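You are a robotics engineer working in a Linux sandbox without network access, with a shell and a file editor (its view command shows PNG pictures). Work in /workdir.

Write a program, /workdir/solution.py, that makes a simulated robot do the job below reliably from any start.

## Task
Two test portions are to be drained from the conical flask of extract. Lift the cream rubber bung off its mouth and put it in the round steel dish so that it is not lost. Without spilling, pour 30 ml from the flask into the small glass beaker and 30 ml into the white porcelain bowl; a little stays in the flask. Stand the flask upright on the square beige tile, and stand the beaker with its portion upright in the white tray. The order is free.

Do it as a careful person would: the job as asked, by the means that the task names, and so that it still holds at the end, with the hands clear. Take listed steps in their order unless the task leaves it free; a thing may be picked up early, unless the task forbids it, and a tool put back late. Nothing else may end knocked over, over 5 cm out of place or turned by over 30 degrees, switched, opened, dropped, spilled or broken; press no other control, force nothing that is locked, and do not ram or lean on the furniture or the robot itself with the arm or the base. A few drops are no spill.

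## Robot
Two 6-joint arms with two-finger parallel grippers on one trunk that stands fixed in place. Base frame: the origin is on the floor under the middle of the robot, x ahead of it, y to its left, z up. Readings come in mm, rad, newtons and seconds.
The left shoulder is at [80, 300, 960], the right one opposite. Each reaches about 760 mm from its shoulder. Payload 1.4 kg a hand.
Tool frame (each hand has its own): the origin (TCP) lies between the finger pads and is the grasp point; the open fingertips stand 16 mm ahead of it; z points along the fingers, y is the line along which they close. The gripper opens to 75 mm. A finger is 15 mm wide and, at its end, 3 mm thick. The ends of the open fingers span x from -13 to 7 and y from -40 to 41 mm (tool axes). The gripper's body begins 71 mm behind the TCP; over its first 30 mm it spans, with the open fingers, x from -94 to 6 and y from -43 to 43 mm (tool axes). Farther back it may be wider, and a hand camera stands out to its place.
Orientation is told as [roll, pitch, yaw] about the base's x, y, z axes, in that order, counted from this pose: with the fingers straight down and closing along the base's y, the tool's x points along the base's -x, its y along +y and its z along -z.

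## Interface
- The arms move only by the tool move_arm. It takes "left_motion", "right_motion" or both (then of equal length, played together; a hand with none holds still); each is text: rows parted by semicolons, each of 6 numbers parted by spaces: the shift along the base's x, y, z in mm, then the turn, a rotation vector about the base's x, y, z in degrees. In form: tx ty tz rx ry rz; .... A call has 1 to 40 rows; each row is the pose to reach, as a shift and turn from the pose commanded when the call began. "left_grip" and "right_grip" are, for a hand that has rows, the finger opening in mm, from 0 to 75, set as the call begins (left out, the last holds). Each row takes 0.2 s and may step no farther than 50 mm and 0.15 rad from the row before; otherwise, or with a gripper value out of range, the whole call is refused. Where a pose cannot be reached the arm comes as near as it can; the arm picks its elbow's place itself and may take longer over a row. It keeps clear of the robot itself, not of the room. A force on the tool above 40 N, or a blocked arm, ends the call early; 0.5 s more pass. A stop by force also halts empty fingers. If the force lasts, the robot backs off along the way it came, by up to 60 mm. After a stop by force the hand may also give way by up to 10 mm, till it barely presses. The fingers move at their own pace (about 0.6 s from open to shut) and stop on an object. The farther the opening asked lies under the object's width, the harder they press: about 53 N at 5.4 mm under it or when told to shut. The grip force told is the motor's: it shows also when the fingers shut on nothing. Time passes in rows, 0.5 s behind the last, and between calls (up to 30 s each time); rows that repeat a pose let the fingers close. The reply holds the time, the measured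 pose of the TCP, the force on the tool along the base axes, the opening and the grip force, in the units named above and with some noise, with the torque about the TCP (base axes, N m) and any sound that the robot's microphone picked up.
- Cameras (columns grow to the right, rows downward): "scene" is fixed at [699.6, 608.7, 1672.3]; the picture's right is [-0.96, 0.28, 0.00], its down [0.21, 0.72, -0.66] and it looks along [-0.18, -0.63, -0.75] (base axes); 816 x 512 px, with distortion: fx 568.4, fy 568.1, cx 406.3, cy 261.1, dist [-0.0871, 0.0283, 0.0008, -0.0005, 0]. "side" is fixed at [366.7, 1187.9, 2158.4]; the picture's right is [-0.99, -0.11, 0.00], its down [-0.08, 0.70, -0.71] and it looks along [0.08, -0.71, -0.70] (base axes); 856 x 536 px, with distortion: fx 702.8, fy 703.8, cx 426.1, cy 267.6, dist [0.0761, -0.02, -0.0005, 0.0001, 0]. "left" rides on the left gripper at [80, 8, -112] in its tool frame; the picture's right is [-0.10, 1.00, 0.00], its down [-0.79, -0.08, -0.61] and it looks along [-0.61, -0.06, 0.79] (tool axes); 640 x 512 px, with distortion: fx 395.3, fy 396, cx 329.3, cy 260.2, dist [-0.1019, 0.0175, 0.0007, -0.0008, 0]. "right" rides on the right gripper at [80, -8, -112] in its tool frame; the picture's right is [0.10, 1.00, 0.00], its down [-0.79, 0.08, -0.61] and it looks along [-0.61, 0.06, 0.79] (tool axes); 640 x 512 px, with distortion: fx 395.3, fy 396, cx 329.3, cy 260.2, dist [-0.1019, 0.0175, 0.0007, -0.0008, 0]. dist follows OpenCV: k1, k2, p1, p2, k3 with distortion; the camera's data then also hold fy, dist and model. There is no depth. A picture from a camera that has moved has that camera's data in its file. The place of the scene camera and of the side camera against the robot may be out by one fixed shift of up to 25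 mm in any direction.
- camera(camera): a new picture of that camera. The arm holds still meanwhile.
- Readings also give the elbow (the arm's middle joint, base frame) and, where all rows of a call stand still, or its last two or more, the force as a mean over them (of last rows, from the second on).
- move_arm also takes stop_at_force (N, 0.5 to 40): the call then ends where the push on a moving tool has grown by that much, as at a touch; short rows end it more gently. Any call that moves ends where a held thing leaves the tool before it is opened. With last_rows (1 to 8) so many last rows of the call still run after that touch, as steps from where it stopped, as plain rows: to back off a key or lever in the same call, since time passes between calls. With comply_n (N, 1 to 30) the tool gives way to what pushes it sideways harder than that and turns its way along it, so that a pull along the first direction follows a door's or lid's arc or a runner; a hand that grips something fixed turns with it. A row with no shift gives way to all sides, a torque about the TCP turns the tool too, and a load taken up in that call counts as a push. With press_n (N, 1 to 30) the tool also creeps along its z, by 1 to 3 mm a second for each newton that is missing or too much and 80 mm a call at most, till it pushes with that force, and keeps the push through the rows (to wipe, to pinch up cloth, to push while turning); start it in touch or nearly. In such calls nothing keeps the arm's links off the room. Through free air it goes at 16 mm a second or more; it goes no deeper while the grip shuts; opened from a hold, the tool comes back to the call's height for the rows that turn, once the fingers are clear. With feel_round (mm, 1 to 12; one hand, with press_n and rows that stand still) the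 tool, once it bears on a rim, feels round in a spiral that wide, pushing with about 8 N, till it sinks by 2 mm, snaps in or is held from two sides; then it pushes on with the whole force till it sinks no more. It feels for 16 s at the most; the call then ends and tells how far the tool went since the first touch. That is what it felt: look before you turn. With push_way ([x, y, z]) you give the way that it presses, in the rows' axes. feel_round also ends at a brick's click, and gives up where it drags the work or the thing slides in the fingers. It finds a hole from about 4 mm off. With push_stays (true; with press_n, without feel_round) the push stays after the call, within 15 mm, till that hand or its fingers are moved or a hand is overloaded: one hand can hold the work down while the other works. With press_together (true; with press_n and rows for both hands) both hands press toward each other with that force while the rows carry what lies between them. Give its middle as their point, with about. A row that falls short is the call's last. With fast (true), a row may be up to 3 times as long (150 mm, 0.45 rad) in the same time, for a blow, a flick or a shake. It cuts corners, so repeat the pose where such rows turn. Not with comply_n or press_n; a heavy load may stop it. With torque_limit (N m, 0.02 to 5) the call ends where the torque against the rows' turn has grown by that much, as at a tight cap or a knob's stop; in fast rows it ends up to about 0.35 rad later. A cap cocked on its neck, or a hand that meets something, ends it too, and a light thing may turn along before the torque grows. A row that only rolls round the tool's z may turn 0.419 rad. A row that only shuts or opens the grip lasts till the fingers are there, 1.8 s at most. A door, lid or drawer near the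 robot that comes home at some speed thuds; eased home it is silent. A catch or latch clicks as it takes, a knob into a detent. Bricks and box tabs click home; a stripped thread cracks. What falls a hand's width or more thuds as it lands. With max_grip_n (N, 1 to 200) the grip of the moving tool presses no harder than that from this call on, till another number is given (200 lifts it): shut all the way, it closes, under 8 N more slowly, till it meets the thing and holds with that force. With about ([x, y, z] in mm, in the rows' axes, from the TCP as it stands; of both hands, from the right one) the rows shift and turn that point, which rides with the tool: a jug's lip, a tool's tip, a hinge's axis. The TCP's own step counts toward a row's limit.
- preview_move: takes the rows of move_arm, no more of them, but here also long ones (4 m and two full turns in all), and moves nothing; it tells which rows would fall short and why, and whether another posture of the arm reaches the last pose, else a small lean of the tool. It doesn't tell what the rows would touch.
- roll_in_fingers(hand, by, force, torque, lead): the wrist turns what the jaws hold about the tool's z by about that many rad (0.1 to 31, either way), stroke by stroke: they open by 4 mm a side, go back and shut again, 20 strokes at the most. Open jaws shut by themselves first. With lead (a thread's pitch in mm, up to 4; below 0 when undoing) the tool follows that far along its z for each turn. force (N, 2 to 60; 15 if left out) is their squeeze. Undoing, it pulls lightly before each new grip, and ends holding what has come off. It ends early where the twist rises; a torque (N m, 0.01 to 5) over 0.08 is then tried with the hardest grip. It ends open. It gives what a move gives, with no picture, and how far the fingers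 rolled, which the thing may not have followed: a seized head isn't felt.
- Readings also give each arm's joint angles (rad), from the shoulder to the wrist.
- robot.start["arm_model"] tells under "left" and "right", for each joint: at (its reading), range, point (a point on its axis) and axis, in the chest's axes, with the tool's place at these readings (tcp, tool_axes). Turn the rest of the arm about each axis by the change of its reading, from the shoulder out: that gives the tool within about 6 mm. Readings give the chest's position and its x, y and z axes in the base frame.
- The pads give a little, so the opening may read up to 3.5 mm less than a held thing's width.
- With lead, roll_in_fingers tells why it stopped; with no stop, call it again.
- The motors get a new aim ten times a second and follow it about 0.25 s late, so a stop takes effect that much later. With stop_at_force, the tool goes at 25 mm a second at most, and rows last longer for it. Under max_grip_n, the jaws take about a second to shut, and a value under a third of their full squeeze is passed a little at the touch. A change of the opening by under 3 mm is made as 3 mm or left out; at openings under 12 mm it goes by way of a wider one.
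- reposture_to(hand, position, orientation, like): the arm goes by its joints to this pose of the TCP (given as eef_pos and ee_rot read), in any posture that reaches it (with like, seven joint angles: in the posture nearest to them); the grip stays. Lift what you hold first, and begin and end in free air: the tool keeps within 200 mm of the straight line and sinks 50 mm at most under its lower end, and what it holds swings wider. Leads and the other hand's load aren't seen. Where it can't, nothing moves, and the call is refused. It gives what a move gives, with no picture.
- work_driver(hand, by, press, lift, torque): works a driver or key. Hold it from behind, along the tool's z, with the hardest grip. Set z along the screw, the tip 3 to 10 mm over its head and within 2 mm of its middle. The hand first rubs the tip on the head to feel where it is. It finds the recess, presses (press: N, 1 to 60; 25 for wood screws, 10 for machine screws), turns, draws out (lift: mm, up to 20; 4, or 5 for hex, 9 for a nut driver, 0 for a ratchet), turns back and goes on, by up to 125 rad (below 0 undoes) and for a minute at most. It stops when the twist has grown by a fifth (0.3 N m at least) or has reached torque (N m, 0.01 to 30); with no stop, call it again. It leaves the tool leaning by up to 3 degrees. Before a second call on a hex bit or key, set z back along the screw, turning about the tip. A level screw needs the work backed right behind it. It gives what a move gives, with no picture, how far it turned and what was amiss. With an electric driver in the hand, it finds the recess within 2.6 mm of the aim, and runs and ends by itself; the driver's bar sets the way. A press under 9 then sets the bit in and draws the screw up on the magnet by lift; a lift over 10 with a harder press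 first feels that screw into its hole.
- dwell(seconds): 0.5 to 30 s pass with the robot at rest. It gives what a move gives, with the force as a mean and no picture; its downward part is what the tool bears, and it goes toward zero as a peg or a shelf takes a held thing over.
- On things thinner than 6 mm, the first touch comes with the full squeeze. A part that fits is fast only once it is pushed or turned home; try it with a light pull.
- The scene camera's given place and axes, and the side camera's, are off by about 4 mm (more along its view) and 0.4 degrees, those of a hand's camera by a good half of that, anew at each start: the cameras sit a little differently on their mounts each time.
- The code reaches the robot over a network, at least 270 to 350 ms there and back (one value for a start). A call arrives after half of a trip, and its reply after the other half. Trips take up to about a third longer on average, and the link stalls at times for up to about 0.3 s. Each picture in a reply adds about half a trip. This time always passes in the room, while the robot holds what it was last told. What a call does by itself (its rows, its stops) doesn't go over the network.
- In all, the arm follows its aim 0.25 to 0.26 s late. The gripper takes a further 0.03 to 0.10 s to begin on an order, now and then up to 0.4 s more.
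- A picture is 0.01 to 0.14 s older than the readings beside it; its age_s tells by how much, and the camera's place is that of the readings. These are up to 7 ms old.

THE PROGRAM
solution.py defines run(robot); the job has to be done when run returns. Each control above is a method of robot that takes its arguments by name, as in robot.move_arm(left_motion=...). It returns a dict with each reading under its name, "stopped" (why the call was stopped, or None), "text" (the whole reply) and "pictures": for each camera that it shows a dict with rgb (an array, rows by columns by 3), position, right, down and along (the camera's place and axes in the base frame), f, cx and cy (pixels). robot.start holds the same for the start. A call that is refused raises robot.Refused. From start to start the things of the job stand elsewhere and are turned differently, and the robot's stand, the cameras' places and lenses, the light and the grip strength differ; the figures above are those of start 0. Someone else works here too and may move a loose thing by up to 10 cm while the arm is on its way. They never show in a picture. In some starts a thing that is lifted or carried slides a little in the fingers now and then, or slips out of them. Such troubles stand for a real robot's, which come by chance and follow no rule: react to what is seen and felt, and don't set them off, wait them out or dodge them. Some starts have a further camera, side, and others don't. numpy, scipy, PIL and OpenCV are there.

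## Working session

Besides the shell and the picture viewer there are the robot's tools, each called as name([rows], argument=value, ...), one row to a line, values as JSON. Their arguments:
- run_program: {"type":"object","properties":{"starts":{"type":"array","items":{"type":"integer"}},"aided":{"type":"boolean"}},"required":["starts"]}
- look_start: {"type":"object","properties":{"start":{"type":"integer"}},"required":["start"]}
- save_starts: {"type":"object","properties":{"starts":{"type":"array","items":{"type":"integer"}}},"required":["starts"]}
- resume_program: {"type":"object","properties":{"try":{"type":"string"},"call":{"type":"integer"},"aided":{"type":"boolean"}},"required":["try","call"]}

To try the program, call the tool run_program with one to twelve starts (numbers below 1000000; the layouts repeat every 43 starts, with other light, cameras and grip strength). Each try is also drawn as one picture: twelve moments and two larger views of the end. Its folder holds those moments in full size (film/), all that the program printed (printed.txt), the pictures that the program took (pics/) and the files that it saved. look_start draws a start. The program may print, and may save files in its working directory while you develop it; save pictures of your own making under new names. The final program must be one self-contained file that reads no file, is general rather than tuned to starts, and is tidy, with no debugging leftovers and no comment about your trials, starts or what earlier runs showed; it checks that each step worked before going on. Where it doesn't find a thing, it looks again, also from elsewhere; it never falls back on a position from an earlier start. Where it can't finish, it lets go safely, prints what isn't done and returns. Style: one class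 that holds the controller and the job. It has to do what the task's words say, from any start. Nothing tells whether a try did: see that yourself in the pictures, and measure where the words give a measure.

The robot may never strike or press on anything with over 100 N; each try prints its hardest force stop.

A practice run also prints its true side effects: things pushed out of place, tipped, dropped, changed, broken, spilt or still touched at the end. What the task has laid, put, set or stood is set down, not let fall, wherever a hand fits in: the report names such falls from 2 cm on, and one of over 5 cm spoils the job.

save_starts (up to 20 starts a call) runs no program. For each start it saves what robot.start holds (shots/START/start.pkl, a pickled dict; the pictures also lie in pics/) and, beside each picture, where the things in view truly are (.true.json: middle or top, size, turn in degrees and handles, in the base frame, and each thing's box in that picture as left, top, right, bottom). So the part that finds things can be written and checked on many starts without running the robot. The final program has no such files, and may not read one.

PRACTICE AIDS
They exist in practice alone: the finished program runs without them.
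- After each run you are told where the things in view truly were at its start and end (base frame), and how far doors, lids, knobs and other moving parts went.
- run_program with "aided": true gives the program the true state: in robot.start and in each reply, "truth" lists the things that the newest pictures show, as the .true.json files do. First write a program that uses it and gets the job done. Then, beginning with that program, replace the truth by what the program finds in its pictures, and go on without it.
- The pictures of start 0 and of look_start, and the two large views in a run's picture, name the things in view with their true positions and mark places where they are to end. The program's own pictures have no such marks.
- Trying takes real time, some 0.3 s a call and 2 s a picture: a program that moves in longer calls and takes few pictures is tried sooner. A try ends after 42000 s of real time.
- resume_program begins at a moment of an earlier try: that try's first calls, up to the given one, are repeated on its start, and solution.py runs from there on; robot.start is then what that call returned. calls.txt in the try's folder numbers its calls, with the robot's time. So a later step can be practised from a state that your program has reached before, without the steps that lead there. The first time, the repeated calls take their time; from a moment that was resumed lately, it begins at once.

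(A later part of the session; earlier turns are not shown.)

```bash
cd /workdir; cat src/p1*; cat src/p2*
```

```text
"""Drain two 30 ml portions from a conical flask with a two-armed robot.

Lengths are in mm and poses are 4 x 4 matrices in the base frame. One Kalman filter holds the
places of the things together with the errors of the cameras and of the arms' joint readings;
every picture refines it by fitting the things' contours.
"""
from types import SimpleNamespace

import cv2
import numpy as np
from scipy.spatial.distance import cdist

UP = np.array([0.0, 0.0, 1.0])
HANDS = ("left", "right")
JOINTS = [0, 1, 3, 4, 5, 6]
DEG = np.pi / 180

# The bench: height of its top, and the part of it where the job's things are looked for.
BENCH = 788.0
WORK_AREA = ((430, 880), (-440, 480))

# Each thing as a stack of (half width, height), the widest first; all but two are round.
BULK = {
    "tray": [(90, 22)],
    "tile": [(75, 12)],
    "bowl": [(43, 33)],
    "dish": [(43, 34)],
    "flask": [(41, 45), (33, 75), (26, 105), (20, 138)],
    "beaker": [(28, 72)],
    "bung": [(20, 26)],
}
STANDING = ("tray", "tile", "bowl", "dish", "flask", "beaker")
HALF_SIDES = {"tray": (129.8, 89.8), "tile": (74.8, 74.8)}
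FLASK_HEIGHT, BUNG_HEIGHT, LIP_RADIUS = 138.0, 26.0, 16.5
# How high over the bench a thing stands on each support.
FLOORS = {None: 0.0, "tile": 12.0, "tray": 3.0, "dish": 2.0, "flask": FLASK_HEIGHT}
GOALS = {"bung": "dish", "flask": "tile", "beaker": "tray"}
# The share of its contour that must show for a thing to count as seen; much looks a little like a bung.
SEEN = {"bung": 0.7, "flask": 0.38, "beaker": 0.38}

# How a thing is taken: the squeeze (N), its weight (N), and the holds, the best
# first: height of the tool's point, how far that stops short of the axis, dip of the fingers.
GRASPS = {
    "bung": SimpleNamespace(force=20, weight=0.3,
                            holds=((15, 2, 24), (15, 2, 34), (15, 3, 14), (25, 0, 72), (25, 0, 55))),
    "flask": SimpleNamespace(force=200, weight=2.05,
                             holds=((108, 5, 18), (108, 5, 26), (108, 5, 34), (109, 6, 10), (116, 8, 3),
                                    (123, 8, 11), (123, 9, 0))),
    "beaker": SimpleNamespace(force=25, weight=0.5,
                              holds=((46, 0, 42), (46, 0, 52), (54, 0, 35), (46, 0, 62), (58, 3, 28))),
}

# The portion (ml), and the inside of the two vessels as (height, radius).
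PORTION = 30.0
INSIDES = {
    "beaker": [(3, 24), (32, 24)],
    "bowl": [(4.2, 22.7), (5, 24.1), (9, 27.6), (13, 30.2), (18, 33), (25, 36.3), (32, 39.3)],
}
# How steeply a camera looks down on a vessel to read its level, and how far the flask is tipped
# to the side of the fingers, the best first (degrees).
WATCH_ANGLES = {"beaker": (38, 34, 43, 30), "bowl": (48, 54, 42, 36, 30)}
POUR_SIDES = (40, 50, 60, 70, -45, -57, -68)
# How far before a vessel's middle the flask's lip is held, as the stream leaves it in an arc, and how
# far flask and hand keep off the rim.
SETBACK = {"beaker": 12.0, "bowl": 19.0}
RIM_GAP = 4.0
# Tilts that the flask passes on its way to a pour.
WAY_TILTS = np.array([0, 15, 27, 42, 60, 78, 89]) * DEG
# The tilt at which the flask begins to run; for each pour, the greatest tilt and the ml per radian.
FIRST_TILT = 89.5 * DEG
LAST_TILT = {"beaker": 98.5 * DEG, "bowl": 104 * DEG}
YIELD = {"beaker": 6.0 / DEG, "bowl": 4.2 / DEG}
# The least that the gauge can read, and how much lower it reads while the extract is astir (ml).
LEAST_READING = {"beaker": 12.0, "bowl": 4.0}
ASTIR = {"beaker": -2.6, "bowl": 6.3}

# Kinds of contour: bright inside and dark outside, a thin bright line, an edge of either sense;
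# then the tints that the inside and the surroundings of a thing may have.
STEP, LINE, EDGE, WHITE, BEIGE, AMBER, YELLOW, STEEL, DARK, PALE = range(10)

# The arm: stiffness (N mm / rad) and friction (as an angle of lag) of its joints.
STIFFNESS = np.array([80e3, 80e3, 80e3, 10e3, 10e3, 10e3])
FRICTION = np.array([0.18, 0.65, 0.5, 0.4, 0.32, 0.3]) * DEG
# What a plan leaves to spare of each joint's range, and the gap that the arms keep between them.
SLACK = np.array([0.02, 0.02, 0.12, 0.02, 0.02, 0.02])
ARM_GAP = 35.0
# Corners of a finger (tool x, distance from its pad, tool z).
FINGER = np.array([[4, 0, 17], [-7, 0, 16], [-7, 3, 16], [3, 8, -7], [-22, 0, 0], [-22, 6, 0],
                   [-36, 0, -19], [-36, 12, -19], [4, 16, -30], [-52, 0, -43], [-52, 20, -43],
                   [5, 25, -52], [4, 25, -65], [4, 0, -62], [-30, 25, -62], [-65, 25, -62],
                   [-65, 0, -62]], float)
# The outer and the inner edge of a finger as its camera sees them.
FINGER_EDGES = (np.array([[6.1, 21.1, -44.9], [5.9, 7.4, -11.4], [5.9, 2.9, 13.6]]),
                np.array([[-7.7, 0, 12.9], [-15.6, 0, 4.5], [-20.6, 0, -2.7], [-38.7, 0, -32.7]]))
# The rest of the hand, with its camera, as balls (tool x, y, z, radius).
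HAND_BALLS = np.array([[x, y, -84, 15] for x in (-8, -44, -80) for y in (-36, 0, 36)]
                      + [[-43, 0, z, 34] for z in (-120, -150, -180)]
                      + [[80, 0, -116, 25], [50, 0, -125, 10], [20, 0, -135, 10]], float)


# ---------------------------------------------------------------- geometry

def rotation(vector):
    return cv2.Rodrigues(np.asarray(vector, float))[0]


def rotation_vector(matrix):
    return cv2.Rodrigues(np.ascontiguousarray(matrix[:3, :3]))[0].ravel()


def pose(position=(0, 0, 0), turn=(0, 0, 0)):
    """A pose from a position and a rotation vector or matrix."""
    result = np.eye(4)
    result[:3, :3] = turn if np.ndim(turn) == 2 else rotation(turn)
    result[:3, 3] = position
    return result


def apply(frame, points):
    return points @ frame[:3, :3].T + frame[:3, 3]


def shifted(frame, shift):
    return pose(shift) @ frame


def backed(frame, distance):
    """A tool pose drawn back along its fingers."""
    return frame @ pose([0, 0, -distance])


def gap(goal, frame):
    """The shift and the rotation vector that take frame to goal."""
    return np.r_[goal[:3, 3] - frame[:3, 3], rotation_vector(goal[:3, :3] @ frame[:3, :3].T)]


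def pointing(heading, dip):
    """Tool axes for fingers that point along a heading, dip below level, and close sideways."""
    return rotation(UP * heading) @ rotation([0, dip - np.pi / 2, 0]) @ np.diag([-1.0, 1.0, -1.0])


def read_pose(reply, hand):
    roll, pitch, yaw = reply[hand + "_ee_rot"]
    axes = rotation(UP * yaw) @ rotation([0, pitch, 0]) @ rotation([roll, 0, 0])
    return pose(reply[hand + "_eef_pos"], axes @ pointing(0, np.pi / 2))


def squared_up(axes):
    """The rotation nearest to three rounded axes."""
    left, _, right = np.linalg.svd(np.transpose(axes))
    return left @ right


def camera_pose(picture):
    return pose(picture["position"], squared_up([picture[k] for k in ("right", "down", "along")]))


def make_arm(start, hand):
    """The chain of one arm in the base frame, with its camera's place on the tool."""
    model = start["arm_model"][hand]
    chest = pose(start["chest position"], squared_up(start["chest axes"]))
    axes = np.array(model["axis"], float)[JOINTS] @ chest[:3, :3].T
    limits = np.array(model["range"], float)[JOINTS] + [0.03, -0.03]
    limits[2, 0] = 0.45
    mount = np.linalg.inv(read_pose(start, hand)) @ camera_pose(start["pictures"][hand])
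    return SimpleNamespace(
        zero=np.array(model["at"], float)[JOINTS], limits=limits,
        points=apply(chest, np.array(model["point"], float)[JOINTS]),
        axes=axes / np.linalg.norm(axes, axis=1)[:, None],
        home=chest @ pose(model["tcp"], squared_up(model["tool_axes"])),
        told_mount=mount, mount=mount, aim=np.array(model["at"], float)[JOINTS],
        held=None, grip=None, origin=None, weight=0.0)


def chain(arm, angles):
    """The tool's pose, and a point on each joint with its axis."""
    turn, shift = np.eye(3), np.zeros(3)
    points, axes = np.empty((6, 3)), np.empty((6, 3))
    for i in range(6):
        points[i], axes[i] = turn @ arm.points[i] + shift, turn @ arm.axes[i]
        turn = turn @ rotation(arm.axes[i] * (angles[i] - arm.zero[i]))
        shift = points[i] - turn @ arm.points[i]
    return pose(shift, turn) @ arm.home, points, axes


def solve_arm(arm, goal, angles):
    """Joint angles that bring the tool nearest to goal, and whether they reach it."""
    scale = np.array([1, 1, 1, 200, 200, 200])
    for _ in range(30):
        tool, points, axes = chain(arm, angles)
        error = gap(goal, tool) * scale
        if np.linalg.norm(error) < 0.05:
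            break
        slope = np.c_[np.cross(axes, tool[:3, 3] - points), axes].T * scale[:, None]
        step = np.linalg.solve(slope.T @ slope + 20 * np.eye(6), slope.T @ error)
        moved = np.clip(angles + step / max(1, np.abs(step).max() / 0.4), *arm.limits.T)
        if np.abs(moved - angles).max() < 2e-5:
            break
        angles = moved
    return angles, np.linalg.norm(error) < 0.5


def swing(base, start, goal):
    """Poses from start to goal on a way that swings round the upright axis through base."""
    ends = []
    for frame in (start, goal):
        heading = np.arctan2(*(frame[1::-1, 3] - base[1::-1]))
        ends.append((heading, np.linalg.inv(pose(base, UP * heading)) @ frame))
    (first, near), (last, far) = ends
    change, direct = gap(far, near), gap(goal, start)
    count = int(max(np.linalg.norm(direct[:3]) / 15, np.linalg.norm(direct[3:]) / 0.08)) + 1
    return [pose(base, UP * (first + share * (last - first)))
            @ pose(near[:3, 3] + share * change[:3], rotation(share * change[3:]) @ near[:3, :3])
            for share in np.arange(1, count + 1) / count]


def paced(arm, path, speed):
    """A joint path resampled into rows that ease in and out; speed is in mm a row."""
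    path = np.array(path)
    tools = [chain(arm, angles)[0] for angles in path]
    steps = [gap(after, before) for before, after in zip(tools, tools[1:])]
    lengths = [max(np.linalg.norm(step[:3]), 300 * np.linalg.norm(step[3:]), 1e-6) for step in steps]
    way = np.r_[0, np.cumsum(lengths)]
    count = max(int(way[-1] / speed) + 4, 4)
    pace = np.minimum(np.minimum(np.arange(count), np.arange(count)[::-1]) + 1, 4)
    marks = np.cumsum(pace) / pace.sum() * way[-1]
    return np.array([np.interp(marks, way, joint) for joint in path.T]).T


def held_width(name, grip):
    """The opening that the fingers have on a thing with this pose in the tool's frame."""
    if name == "flask":
        return np.interp(np.linalg.inv(grip)[2, 3], [26, 102], [74, 37.5])
    return {"bung": 32.0, "beaker": 52.0}[name]


def slippage(before, after):
    """How far a thing has moved in the fingers between two grips; one is as far as it may."""
    change = gap(np.linalg.inv(after), np.linalg.inv(before))
    return max(np.linalg.norm(change[:3]) / 10, np.linalg.norm(change[3:]) / (11 * DEG))


def finger_points(opening, side):
    return (FINGER + [0, opening / 2, 0]) * [1, side, 1]


def hand_balls(opening):
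    """Balls (x, y, z, radius) that cover the hand, in the tool's frame."""
    corners = np.vstack([finger_points(opening, side) for side in (1, -1)])
    return np.vstack([np.c_[corners, np.ones(len(corners))], HAND_BALLS])


def link_balls(points):
    """Balls that cover the links between the joints."""
    share = np.linspace(0, 1, 6)[:, None]
    centres = np.vstack([points[i] + share * (points[i + 1] - points[i]) for i in range(1, 5)])
    return np.c_[centres, np.full(len(centres), 42.0)]


def moved_balls(frame, balls):
    return np.c_[apply(frame, balls[:, :3]), balls[:, 3]]


def apart(balls, others):
    """The least distance between two sets of balls."""
    return (cdist(balls[:, :3], others[:, :3]) - balls[:, 3:] - others[:, 3]).min()


def in_sight(eye, points, balls):
    """For each point, whether the way to it from the eye misses all the balls."""
    rays, centres = points - eye, balls[:, :3] - eye
    share = np.clip(rays @ centres.T / np.square(rays).sum(1)[:, None], 0, 1)
    return (np.linalg.norm(share[..., None] * rays[:, None] - centres, axis=2) > balls[:, 3]).all(1)


def thing_balls(name):
    """Balls that cover a carried thing, in its own frame."""
    levels = {"flask": [(33, 8, 8), (24, 35, 12), (14, 70, 14), (4, 100, 15), (14, 134, 5)],
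              "beaker": [(19, 6, 6), (15, 35, 11), (22, 67, 6)], "bung": [(14, 5, 5), (11, 21, 5)]}[name]
    return np.vstack([np.c_[ring(radius, height, 0, 10)[:, :3], np.full(10, size)]
                      for radius, height, size in levels])


# ---------------------------------------------------------------- contours and pictures

def ring(radius, height, kind, count=40):
    """Rows of point, tangent and kind along a level circle."""
    angle = (np.arange(count) + 0.5) * 2 * np.pi / count
    cos, sin, one = np.cos(angle), np.sin(angle), np.ones(count)
    return np.c_[radius * cos, radius * sin, height * one, -sin, cos, 0 * one, kind * one]


def flanks(low, high, eye, kind, count):
    """The two side outlines of a cone between two (radius, height) circles."""
    radius, height = np.linspace(low, high, count).T
    taper = (high[0] - low[0]) / (high[1] - low[1])
    spread = np.arccos(np.clip((low[0] - taper * (low[1] - eye[2])) / np.hypot(*eye[:2]), -1, 1))
    rows = []
    for side in (1, -1):
        angle = np.arctan2(eye[1], eye[0]) + side * spread
        out = np.array([np.cos(angle), np.sin(angle)])
        rows.append(np.c_[np.outer(radius, out), height,
                          np.tile([*(side * taper * out), side, kind], (count, 1))])
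    return np.vstack(rows)


def rectangle(half_sides, height, corner, kind, count):
    """Rows along the sides of a level rectangle, short of its corners."""
    rows = []
    for k in range(4):
        out, along = rotation(UP * k * np.pi / 2).T[:2]
        reach = half_sides[1 - k % 2] - corner
        points = out * half_sides[k % 2] + np.outer(np.linspace(-reach, reach, count), along)
        rows.append(np.c_[points + UP * height, np.tile([*along, kind], (count, 1))])
    return np.vstack(rows)


def blob(centre, eye, circles):
    """Rows along circles (radius, kind) that face the eye, for a thing that may lie any way up."""
    sight = eye - centre
    turn = rotation(UP * np.arctan2(sight[1], sight[0])) @ rotation([0, np.arctan2(np.hypot(*sight[:2]), sight[2]), 0])
    rows = np.vstack([ring(radius, 0, kind, 16) for radius, kind in circles])
    return np.c_[rows[:, :3] @ turn.T + centre, rows[:, 3:6] @ turn.T, rows[:, 6]]


def facing(rows, eye):
    """For each row of a level contour, the cosine between its outward side and the eye."""
    towards = eye[:2] - rows[:, :2]
    return (rows[:, 4] * towards[:, 0] - rows[:, 3] * towards[:, 1]) / np.hypot(*towards.T)


def contour(name, eye, capped=False, filled=False, support=None):
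    """The contours and tints that a thing shows to an eye, both in the thing's own frame."""
    if name == "tray":
        return np.vstack([rectangle(HALF_SIDES[name], 21, 22, STEP, 10), rectangle((108, 68), 12, 10, WHITE, 4),
                          rectangle((152, 112), 10, 30, DARK, 3)])
< truncated lines 337-668 >
...f.anchor[name] = anchor
        self.state[slot] = self.covariance[slot] = self.covariance[:, slot] = 0
        self.loosen(name, spread)

    def put(self, name, spot, yaw, spread):
        """Begin the estimate of a thing that stands upright at spot."""
        turn = 0.05 if name in HALF_SIDES else 1e-3
        self.restart(name, pose([*spot[:2], 0], UP * yaw), [spread, spread, 0.3, 1e-3, 1e-3, turn])

    # ------------------------------------------------------------ seeing

    def arm_balls(self, hand, angles=None):
        tool, points, _ = chain(self.arms[hand], self.angles(hand) if angles is None else angles)
        return np.vstack([moved_balls(tool @ self.offset(hand), hand_balls(self.opening(hand))), link_balls(points)])

    def take_view(self, camera):
        """A new picture, with a mask of what the robot does not hide."""
        picture = self.robot.camera(camera=camera)["pictures"][camera]
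        rgb = np.ascontiguousarray(picture["rgb"][..., :3])
        grey = cv2.cvtColor(rgb, cv2.COLOR_RGB2GRAY).astype(np.float32)
        view = SimpleNamespace(
            camera=camera, rgb=rgb, grey=cv2.GaussianBlur(grey, (0, 0), 0.7), shade=np.log(grey + 15),
            frame=camera_pose(picture), focal=(picture["f"], picture.get("fy", picture["f"])),
            centre=(picture["cx"], picture["cy"]), distortion=picture.get("dist", [0] * 4))
        if camera in HANDS:
            arm = self.arms[camera]
            view.nudge = np.linalg.inv(chain(arm, self.readings(camera))[0]) @ view.frame @ np.linalg.inv(arm.told_mount)

        red, green, blue = cv2.split(np.log(cv2.GaussianBlur(rgb.astype(np.float32), (0, 0), 1) + 15))
        yellowness = (red + green) / 2 - blue
        lit = (grey >= np.percentile(grey, 70)) & (rgb.max(2) < 250)
        self.cast.setdefault(camera, np.median(yellowness[lit]) if lit.any() else 0.0)
        view.yellowness = yellowness - self.cast[camera]
        view.brightness = green - np.percentile(green, 97)
        view.tints = tints(view.brightness, view.yellowness)

        hidden = np.zeros(grey.shape, np.uint8)
        undo = np.linalg.inv(self.eye(view))
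        for hand in HANDS:
            if hand == camera:
                to_camera = np.linalg.inv(self.arms[hand].mount)
                shapes = [finger_points(self.opening(hand), side) for side in (1, -1)]
                shapes.append(np.array([[x, y, z] for x, z in ((4, -61), (0, -100)) for y in (-55, 55)]))
                for shape in shapes:
                    hull = cv2.convexHull(project(view, apply(to_camera, shape)).astype(np.int32))
                    cv2.fillConvexPoly(hidden, hull, 1)
                    cv2.polylines(hidden, [hull], True, 1, 16)
                continue
            for *centre, radius in moved_balls(undo, self.arm_balls(hand)):
                if centre[2] > 60:
                    pixel = project(view, np.array(centre))
                    size = (radius + 15) * view.focal[0] / centre[2]
                    cv2.circle(hidden, (int(pixel[0]), int(pixel[1])), int(size), 1, -1)
        view.clear = np.pad(1 - hidden[4:-4, 4:-4], 4).astype(np.float32)
        return view

    def looks(self, name, frame):
        """The contour that a thing now has, for a pose in a camera's frame."""
        if name == "flask":
            filled = not (self.holder(name) or self.support[name] or any(self.portions.values()))
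        else:
            filled = self.portions.get(name, 0) > 8
        return contour(name, np.linalg.inv(frame)[:3, 3], self.capped, filled, self.holder(name) or self.support[name])

    def outline(self, view, name, frame):
        return trace(view, self.looks(name, frame), frame)

    def check_mount(self, view):
        """Correct a hand camera's place on its tool by the fingers that it sees."""
        arm, rows = self.arms[view.camera], finger_contour(self.opening(view.camera))
        whole = SimpleNamespace(**{**vars(view), "clear": np.ones_like(view.clear)})
        prior = np.diag(np.array([1.3, 1.3, 2.7, 0.003, 0.003, 0.003]) ** -2.0)
        error = np.zeros(6)
        for reach in (16, 12, 9, 7, 5, 4, 3, 3):
            frame = pose(error[:3], error[3:]) @ np.linalg.inv(arm.mount)
            weight, pull = contour_pull(whole, *trace(view, rows, frame), reach, 0)
            error += np.linalg.solve(weight + prior, pull - prior @ error)
        if error @ prior @ error < 30:
            arm.mount = arm.mount @ np.linalg.inv(pose(error[:3], error[3:]))

    def backing(self, view, name, state=None):
        """The supported and the visible share of a thing's contour at its estimated place."""
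        points, normals, kinds = self.outline(view, name, self.relative(view, name, state))
        return np.ravel(evidence(view, points[None], normals, kinds, 1.5))

    def align(self, sights):
        """The likely change of state that lays contours best over their pictures, by random search."""
        values, vectors = np.linalg.eigh(self.covariance)
        root = vectors * np.sqrt(np.maximum(values, 0))
        best, width = np.zeros(len(self.state)), 1.0
        for _ in range(6):
            draws = self.random.normal(size=(700, len(best))) * np.linspace(0, 1.4, 700)[:, None] ** 0.3
            changes = width * draws @ root.T
            score, blur = 0, 0
            for view, name, slope in sights:
                points, normals, kinds = self.outline(view, name, self.relative(view, name, self.state + best))
                placings = drift(points, changes @ slope.T)
                scatter = np.linalg.norm(placings[:, 0, :2].std(0))
                score = score + evidence(view, placings, normals, kinds, max(1.5, 0.35 * scatter))[0]
                blur = max(blur, scatter)
            best = best + changes[np.argmax(score)]
            if blur < 2.5:
                break
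            width *= 0.45
        return best

    def fuse(self, views, names):
        """Refine the estimate by the contours of some things in some pictures; whether any bore them out."""
        sights = [(view, name, self.sensitivity(view, name)) for view in views for name in sorted(names)
                  if self.backing(view, name)[1] > 0.1]
        if not sights:
            return False
        change = self.align(sights)
        shares = [self.backing(view, name, self.state + change) for view, name, _ in sights]
        sights = [sight for sight, (supported, visible) in zip(sights, shares)
                  if visible >= 0.2 and supported >= 0.3 * visible]
        if not sights:
            return False
        prior = np.linalg.inv(self.covariance)
        fault = np.diag([0.4 ** 2] * 3 + [0.003 ** 2] * 3)
        for reach in (5, 4, 3, 2.5, 2.5):
            weight, pull = prior.copy(), np.zeros(len(change))
            for view, name, slope in sights:
                frame = self.relative(view, name, self.state + change)
                local, tug = contour_pull(view, *self.outline(view, name, frame), reach, frame[:3, 3])
                temper = np.linalg.inv(np.eye(6) + local @ fault)
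                centred = np.vstack([slope[:3] + np.cross(slope[3:].T, frame[:3, 3]).T, slope[3:]])
                weight += centred.T @ temper @ local @ centred
                pull += centred.T @ temper @ (tug + local @ centred @ change)
            change = np.linalg.solve(weight, pull)
        covariance = np.linalg.inv(weight)
        self.state, self.covariance = self.state + change, (covariance + covariance.T) / 2
        return True

    def scan(self, views, name, spots, yaw, slack):
        """Score each of many spots as the place of a standing thing, over several pictures."""
        height = self.bench() + FLOORS[self.support[name]]
        middle = spots.mean(0)
        supported, visible = np.zeros((2, len(spots)))
        for view in views:
            undo = np.linalg.inv(self.eye(view))
            points, normals, kinds = self.outline(view, name, undo @ pose([*middle, height], UP * yaw))
            for first in range(0, len(spots), 8000):
                part = slice(first, first + 8000)
                placings = (points + ((spots[part] - middle) @ undo[:3, :2].T)[:, None]).astype(np.float32)
                shares = evidence(view, placings, normals, kinds, slack)
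                supported[part] += shares[0]
                visible[part] += shares[1]
        return supported / (visible + 0.15)

    def search(self, views, name, area):
        """The best place for a thing within an area: (score, spot, yaw)."""
        boxy = name in HALF_SIDES
        step = 8.0 if boxy else 3.0
        yaws = np.arange(0, 180 if name == "tray" else 90, 6) * DEG if boxy else [0.0]
        spots = np.stack(np.meshgrid(*(np.arange(*span, step) for span in area)), -1).reshape(-1, 2)
        for other in set(self.anchor) - self.unsure - {name}:
            distances = footprint_distance(other, self.where(other), spots)
            if other == self.support[name]:
                spots = spots[distances < -12]
            elif not self.holder(other) and self.support[other] != name and not self.support[name]:
                spots = spots[distances > BULK[name][0][0] - 12]
        if not len(spots):
            return 0.0, None, None
        scores = np.array([self.scan(views, name, spots, yaw, step * 0.8) for yaw in yaws])
        nearby = np.stack(np.meshgrid(*[np.linspace(-step, step, 9)] * 2), -1).reshape(-1, 2)
        found = []
        for _ in range(4):
            turn, index = np.unravel_index(scores.argmax(), scores.shape)
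            for yaw in yaws[turn] + np.arange(-4.5, 5, 1.5) * DEG if boxy else yaws:
                fine = self.scan(views, name, spots[index] + nearby, yaw, 2.0 if boxy else 1.5)
                found.append((fine.max(), spots[index] + nearby[fine.argmax()], yaw))
            scores[:, np.linalg.norm(spots - spots[index], axis=1) < 25] = -1
        return max(found, key=lambda entry: entry[0])

    def find(self, views, name, area, least):
        """Take the best place in an area for a thing, if its score is above least."""
        score, spot, yaw = self.search(views, name, area)
        if score > least:
            self.put(name, spot, yaw, 50)
            self.unsure.discard(name)
            for view in sorted(views, key=lambda view: -self.backing(view, name)[0])[:1]:
                middle, slope = self.relative(view, name)[:3, 3], self.sensitivity(view, name)
                ray = middle / np.linalg.norm(middle)
                self.pin(np.cross(ray, slope[:3].T + np.cross(slope[3:].T, middle)).T, 2.5)
        return score > least

    def discover(self, views):
        """Find the things that are still missing, laying each picture on those that are known."""
        aligned = []
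        for view in views:
            if self.fuse([view], set(STANDING) - self.unsure) or view.camera in self.fixed:
                aligned.append(view)
            least = 0.68 if len(aligned) < 2 else 0.45 if view is views[-1] else 0.62
            found = [name for name in STANDING
                     if name in self.unsure and aligned and self.find(aligned, name, WORK_AREA, least)]
            for earlier in aligned:
                self.fuse([earlier], found)

    def presence(self, views, name):
        """How far the pictures bear out a thing's estimated place, and how much of it they show."""
        supported, visible = sum(self.backing(view, name) for view in views)
        return supported / (visible + 0.15), visible

    def slides(self, view, name):
        """Poses that a held thing may have slid or turned to in the fingers, by its hand's picture."""
        to_camera = np.linalg.inv(view.nudge @ self.arms[view.camera].mount)
        moves = np.array([[ahead, 0, -down] for ahead in np.arange(-10, 11, 2.5) for down in np.arange(-6, 38, 1.5)])
        least, found = max(self.presence([view], name)[0] + 0.1, 0.3), []
        for turns in np.split(np.arange(-45, 46, 3), [5, 12, 19, 26]):
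            options = []
            for turn in turns * DEG:
                grip = pose(turn=[0, turn, 0]) @ self.in_hand(name)
                frame = to_camera @ grip
                points, normals, kinds = self.outline(view, name, frame)
                supported, visible = evidence(view, points + (moves @ frame[:3, :3].T)[:, None], normals, kinds, 1.5)
                scores = supported / (visible + 0.15) - 0.2 * abs(turn) - 0.005 * np.abs(moves[:, 0])
                options.append((scores.max(), grip @ pose(moves[scores.argmax()])))
            score, grip = max(options, key=lambda option: option[0])
            if score > least:
                found.append(grip)
        return found

    def follow_held(self, views, name):
        """Fit a held thing to the pictures, where it was or where it may have slid to, whichever they bear out best."""
        self.loosen(name, [1, 0.1, 1, 0, 0.015, 0.004])
        own = [view for view in views if view.camera == self.holder(name)]
        grips = [grip for view in own for grip in self.slides(view, name)]
        before, start, outcomes = self.in_hand(name), (self.state, self.covariance, self.anchor[name]), []
        for grip in [None] + grips:
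            self.state, self.covariance, self.anchor[name] = (part.copy() for part in start)
            if grip is not None:
                self.restart(name, grip, [3, 0.5, 2, 0.01, 0.05, 0.015])
            self.fuse(own, [name])
            self.fuse([view for view in views if view.camera != self.holder(name)], [name])
            present, slid = self.presence(views, name)[0], slippage(before, self.in_hand(name))
            if grip is None or present > 0.42:
                outcomes.append((present - min(0.06 * slid, 0.1), self.state, self.covariance, self.anchor[name]))
        _, self.state, self.covariance, self.anchor[name] = max(outcomes, key=lambda outcome: outcome[0])

    def look(self, *hands):
        """Look with the fixed cameras and the given hands, and follow whatever has moved; gives the views."""
        views = [self.take_view(camera) for camera in self.fixed + list(hands)]
        known = [name for name in self.anchor if name not in self.unsure]
        standing = [name for name in known if not self.holder(name)]
        for name in standing:
            self.loosen(name, [0.5, 0.5, 0, 0, 0, 0.002 * (name in HALF_SIDES)])
        for camera in self.fixed:
            self.loosen(camera, [0.3] * 3 + [3e-4] * 3)
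        for view in views:
            self.fuse([view], standing)
        for name in set(known) - set(standing) - {"bung"}:
            self.follow_held(views, name)
        for name in standing:
            present, visible = self.presence(views, name)
            if visible > 0.4 and present < 0.55:
                if self.find(views, name, around(self.spot(name), 125), max(present + 0.25, 0.45, SEEN.get(name, 0))):
                    for view in views:
                        self.fuse([view], [name])
        return views
```

```bash
cd /workdir; sed -n 330,559p src/p1*; 
```

```text
def contour(name, eye, capped=False, filled=False, support=None):
    """The contours and tints that a thing shows to an eye, both in the thing's own frame."""
    if name == "tray":
        return np.vstack([rectangle(HALF_SIDES[name], 21, 22, STEP, 10), rectangle((108, 68), 12, 10, WHITE, 4),
                          rectangle((152, 112), 10, 30, DARK, 3)])
    if name == "tile":
        rows = rectangle(HALF_SIDES[name], 12, 6, STEP, 10)
        rows[facing(rows, eye) > 0, 2] = 0.8
        return np.vstack([rows, rectangle((60, 60), 12, 10, BEIGE, 5)])
    if name == "bowl":
        return np.vstack([ring(41.9, 32.5, STEP), ring(34, 32, WHITE, 20)])
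    if name == "dish":
        return np.vstack([ring(42, 33.8, STEP), ring(39.5, 34, STEEL, 16), ring(22, 34, STEEL, 12),
                          ring(54, 22, DARK, 12)])
    if name == "bung" and support is None:
        return blob(UP * 15, eye, [(19, STEP), (7, PALE), (32, DARK)])
    if name == "bung" and support == "dish":
        return np.vstack([ring(15.8, BUNG_HEIGHT, STEP, 24), ring(8, BUNG_HEIGHT, PALE, 4)])
    if name == "bung":
        top, foot = ring(15.8, BUNG_HEIGHT, EDGE, 20), ring(18.8, 0, EDGE, 16)
        return np.vstack([top[(facing(top, eye) < 0) == (eye[2] > BUNG_HEIGHT)], foot[facing(foot, eye) > 0],
                          flanks((18.6, 3), (16.2, 23), eye, EDGE, 6), blob(UP * 13, eye, [(10, PALE)])])
    if name == "beaker" and support == "tray":
        sides = flanks((25.8, 6), (25.8, 60), eye, STEP, 12) * [1, 1, 1, -1, -1, -1, 1]
        return np.vstack([sides, ring(27, 70.9, EDGE, 12)])
    if name == "beaker":
        rim, base, extract = ring(26.3, 70.9, LINE, 28), ring(22.5, 1.5, LINE, 32), ring(24, 8, YELLOW, 28)
        parts = [rim, base[facing(base, eye) > 0.3], extract[facing(extract, eye) > 0.6]] if filled else [rim, base]
        if filled or np.hypot(*eye[:2]) < 170:
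            parts.append(flanks((25.8, 10), (25.8, 62), eye, EDGE, 7))
        return np.vstack(parts)
    base, extract = ring(36.9, 1.8, LINE), ring(37, 8, AMBER, 36)
    parts = [base[facing(base, eye) > 0.3], flanks((37.5, 22), (21.5, 90), eye, EDGE, 5 if filled else 10)]
    if filled:
        parts.append(extract[facing(extract, eye) > -0.1])
    if not capped:
        return np.vstack(parts + [ring(18.3, 136.8, LINE, 24)])
    top = ring(15.8, 164, EDGE, 20)
    skyline = (facing(top, eye) < 0) == (eye[2] > 164)
    return np.vstack(parts + [top[skyline], flanks((18.6, 142), (16.3, 161), eye, EDGE, 5), ring(9, 154, WHITE, 10)])


def finger_contour(opening):
    """The edges of both dark fingers, in the tool's frame."""
    rows = []
    for side in (1, -1):
        for edge in FINGER_EDGES:
            corners = (edge + [0, opening / 2, 0]) * [1, side, 1]
            for start, end in zip(corners, corners[1:]):
                count = int(np.linalg.norm(end - start) / 4) + 1
                points = np.linspace(start, end, count + 2)[1:-1]
                rows.append(np.c_[points, np.tile([*(side * (start - end) / 30), STEP], (count, 1))])
    return np.vstack(rows)


def tints(brightness, yellowness):
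    """For each pixel, how well it has each tint, from the log of its share of white and its colour."""
    bright, yellow = (brightness + 0.75) / 0.25, (yellowness - 0.075) / 0.03
    maps = [np.minimum(bright, 1 - yellow), np.minimum(bright, yellow),
            np.minimum((-0.5 - brightness) / 0.25, (yellowness - 0.05) / 0.06), (yellowness - 0.03) / 0.05,
            np.minimum.reduce([(brightness + 1.4) / 0.25, (-0.2 - brightness) / 0.2, -yellow]),
            (-0.9 - brightness) / 0.3, np.minimum((brightness + 1.3) / 0.3, 2 - yellow)]
    return [np.clip(tint, -0.5, 1) for tint in maps]


def project(view, points):
    """Pixels of points that are given in the camera's frame."""
    depth = np.maximum(points[..., 2], 1e-3)
    x, y = np.clip(points[..., 0] / depth, -3, 3), np.clip(points[..., 1] / depth, -3, 3)
    k1, k2, p1, p2 = view.distortion[:4]
    square = np.minimum(x * x + y * y, 1.5)
    radial = 1 + square * (k1 + k2 * square)
    return np.stack([(x * radial + 2 * p1 * x * y + p2 * (square + 2 * x * x)) * view.focal[0] + view.centre[0],
                     (y * radial + 2 * p2 * x * y + p1 * (square + 2 * y * y)) * view.focal[1] + view.centre[1]], -1)


def sample(image, pixels):
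    """Values of an image at pixels; zero outside."""
    grid = pixels.astype(np.float32).reshape(-1, pixels.shape[-2], 2)
    values = cv2.remap(image, grid, None, cv2.INTER_LINEAR, borderMode=cv2.BORDER_CONSTANT)
    return values.reshape(pixels.shape[:-1] + image.shape[2:])


def trace(view, rows, frame):
    """Contour rows as a view has them: points in the camera's frame, outward normals and kinds."""
    points = apply(frame, rows[:, :3])
    tangent = project(view, points + 0.1 * rows[:, 3:6] @ frame[:3, :3].T) - project(view, points)
    tangent /= np.linalg.norm(tangent, axis=1)[:, None] + 1e-9
    return points, np.c_[-tangent[:, 1], tangent[:, 0]], rows[:, 6].astype(int)


def evidence(view, points, normals, kinds, slack):
    """How well a picture bears out each of many placings of a contour, allowing slack mm of error.

    Gives the supported share and the visible share of the contour. The support counts only as far
    as the edges and each of the tints agree.
    """
    scale = view.focal[0] / max(np.median(points[..., 2]), 60)
    shade = cv2.GaussianBlur(view.shade, (0, 0), np.clip(0.5 * slack * scale, 0.5, 5))
    pixels = project(view, points)
    reach = normals * np.clip((slack + 1.5) * scale, 1.8, 30)
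    inner, middle, outer = (sample(shade, pixels + k * reach) for k in (-1, 0, 1))
    step = (inner - outer) / 0.5
    line = (middle - np.maximum(inner, outer)) / 0.2
    response = np.where(kinds == STEP, step, np.where(kinds == LINE, line, np.maximum(np.abs(step), line)))
    response = np.clip(response, -0.2, 1)
    for kind in set(kinds[kinds >= WHITE]):
        response[:, kinds == kind] = sample(view.tints[kind - WHITE], pixels[:, kinds == kind])
    visible = sample(view.clear, pixels) * (points[..., 2] > 40)
    groups = np.array([np.maximum(kinds, EDGE) == kind for kind in set(np.maximum(kinds, EDGE))], float).T
    whole = (response * visible).sum(-1) / (visible.sum(-1) + 1e-6)
    weakest = (((response * visible) @ groups + whole[:, None]) / (visible @ groups + 1)).min(-1)
    return (whole + weakest) / 2 * visible.mean(-1), visible.mean(-1)


def edge_offsets(view, points, normals, kinds, reach):
    """For each contour point, how far along its normal the picture has the contour; nan for none."""
    pixels = project(view, points)
    steps = np.arange(-reach, reach + 0.01, 0.5)
    tangents = np.c_[normals[:, 1], -normals[:, 0]]

    def profile(extra):
        spots = pixels[:, None] + normals[:, None] * (steps + np.reshape(extra, (-1, 1)))[..., None]
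        return sum(sample(view.grey, spots + k * tangents[:, None]) for k in (-1.2, 0, 1.2)) / 3

    width = np.clip(1.8 * view.focal[0] / np.maximum(points[:, 2], 40), 1.5, 6)
    inner, outer = profile(-width), profile(width)
    line = profile(0) - (inner + outer) / 2 - np.abs(inner - outer) / 4
    step = profile(-0.8) - profile(0.8)
    response = np.where(kinds[:, None] == LINE, line, np.where(kinds[:, None] == STEP, step, np.abs(step)))
    before, peak, after = response[:, :-2], response[:, 1:-1], response[:, 2:]
    merit = ((peak >= before) & (peak > after) & (peak > 4)) * np.sqrt(np.abs(peak))
    merit *= np.exp(-(steps[1:-1] / reach) ** 2)
    best = np.arange(len(points)), merit.argmax(1)
    bend = np.minimum(before[best] - 2 * peak[best] + after[best], -1e-6)
    offsets = steps[1:-1][best[1]] + 0.25 * np.clip((before[best] - after[best]) / bend, -1, 1)
    usable = (merit[best] > 0) & (sample(view.clear, pixels) > 0.9) & (points[:, 2] > 40) & (kinds < WHITE)
    return np.where(usable, offsets, np.nan)


def contour_pull(view, points, normals, kinds, reach, pivot):
    """Normal equations for the shift, and the turn about pivot, that lay a contour on a picture."""
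    offsets = edge_offsets(view, points, normals, kinds, reach)
    good = np.isfinite(offsets)
    points, normals, offsets = points[good], normals[good], offsets[good]
    moves = project(view, points + np.eye(3)[:, None] * 0.1) - project(view, points)
    across = (moves * normals).sum(-1).T / 0.1
    rows = np.c_[across, np.cross(points - pivot, across)]
    trust = 1.2 / (1 + (3 * offsets / reach) ** 2)
    return rows.T @ (rows * trust[:, None]), rows.T @ (trust * offsets)


def fitted(view, rows, frame):
    """The pose near frame, in the camera's frame, in which contour rows lie best on a picture."""
    prior = np.diag(np.array([4, 4, 4, 0.01, 0.01, 0.01]) ** -2.0)
    error, moved = np.zeros(6), frame
    for reach in (7, 5, 4, 3, 2.5, 2.5):
        weight, pull = contour_pull(view, *trace(view, rows, moved), reach, moved[:3, 3])
        error += np.linalg.solve(weight + prior, pull - prior @ error)
        moved = pose(frame[:3, 3] + error[:3], rotation(error[3:]) @ frame[:3, :3])
    return moved


def liquid_level(view, vessel, frame):
    """The height at which the extract ends on a vessel's wall; zero where none shows.

    The beaker's near wall is amber up to there. The bowl's far wall lacks blue up to there, and a
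    plane through that edge evens out the waves.
    """
    eye = np.linalg.inv(frame)[:3, 3]
    turns = np.linspace(-40, 40, 21) * DEG if vessel == "beaker" else np.linspace(75, 285, 43) * DEG
    bearings, heights = np.arctan2(eye[1], eye[0]) + turns, np.arange(2, 31, 0.25)
    radii = np.interp(heights, *np.transpose(INSIDES[vessel]))[:, None]
    wall = np.stack(np.broadcast_arrays(radii * np.cos(bearings), radii * np.sin(bearings), heights[:, None]), -1)
    pixels = project(view, apply(frame, wall))
    yellow = sample(view.yellowness, pixels)
    blue = sample(view.brightness, pixels) - yellow
    cue = -yellow if vessel == "beaker" else np.clip(blue - np.median(blue[-32:], 0), -0.5, 0)
    cue = cv2.GaussianBlur(cue, (0, 0), 0.8, sigmaY=4, borderType=cv2.BORDER_REPLICATE)
    amber = np.cumsum(yellow - np.median(yellow[-16:]), 0) / np.arange(1, len(heights) + 1)[:, None]
    steps = np.gradient(cue, heights, axis=0) * np.clip(amber / 0.08 - 0.5, 0, 1)
    levels, strength = heights[steps.argmax(0)], steps.max(0)
    good = strength > 0.02
    if good.mean() < 0.4:
        return 0.0
    levels, terms = levels[good], np.c_[np.ones(len(turns)), np.cos(turns), np.sin(turns)][good]
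    plane = np.array([np.median(levels), 0, 0])
    for _ in range(5):
        weighted = terms.T / (1 + ((levels - terms @ plane) / 1.5) ** 2) ** 2
        plane = np.linalg.solve(weighted @ terms + np.diag([1e-6, 4, 1]), weighted @ levels)
    return plane[0]


def volume(vessel, level):
    """What a vessel holds (ml) up to a level."""
    heights, radii = np.transpose(INSIDES[vessel])
    depth = max(level - heights[0], 0)
    return np.pi * depth * np.mean(np.interp(heights[0] + np.linspace(0, depth, 50), heights, radii) ** 2) / 1000


def drift(points, twists):
    """Points after small motions (shift, rotation vector) of their frame; one set per motion."""
    return points + twists[:, None, :3] + np.cross(twists[:, None, 3:], points)


def around(spot, reach):
    """The square area round a spot."""
    return [(centre - reach, centre + reach) for centre in spot[:2]]


def footprint_distance(name, frame, spots):
    """Level distance from spots to the footprint of a thing; negative inside."""
    local = (spots[..., :2] - frame[:2, 3]) @ frame[:2, :2]
    if name in HALF_SIDES:
        return (np.abs(local) - HALF_SIDES[name]).max(-1)
    return np.linalg.norm(local, axis=-1) - BULK[name][0][0]


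def ball_distance(name, frame, balls, extra_height=0.0):
    """The least distance from balls to a standing thing; of the tray, to its rim."""
    aside = footprint_distance(name, frame, balls)
    aside = (np.abs(aside + 8) - 8 if name == "tray" else aside) + BULK[name][0][0]
    radii, heights = np.array(BULK[name], float).T
    heights[-1] += extra_height
    out, over = aside[:, None] - radii, balls[:, 2:3] - frame[2, 3] - heights
    distance = np.where((out > 0) & (over > 0), np.hypot(out, over), np.maximum(out, over))
    return (distance - balls[:, 3:]).min()
```

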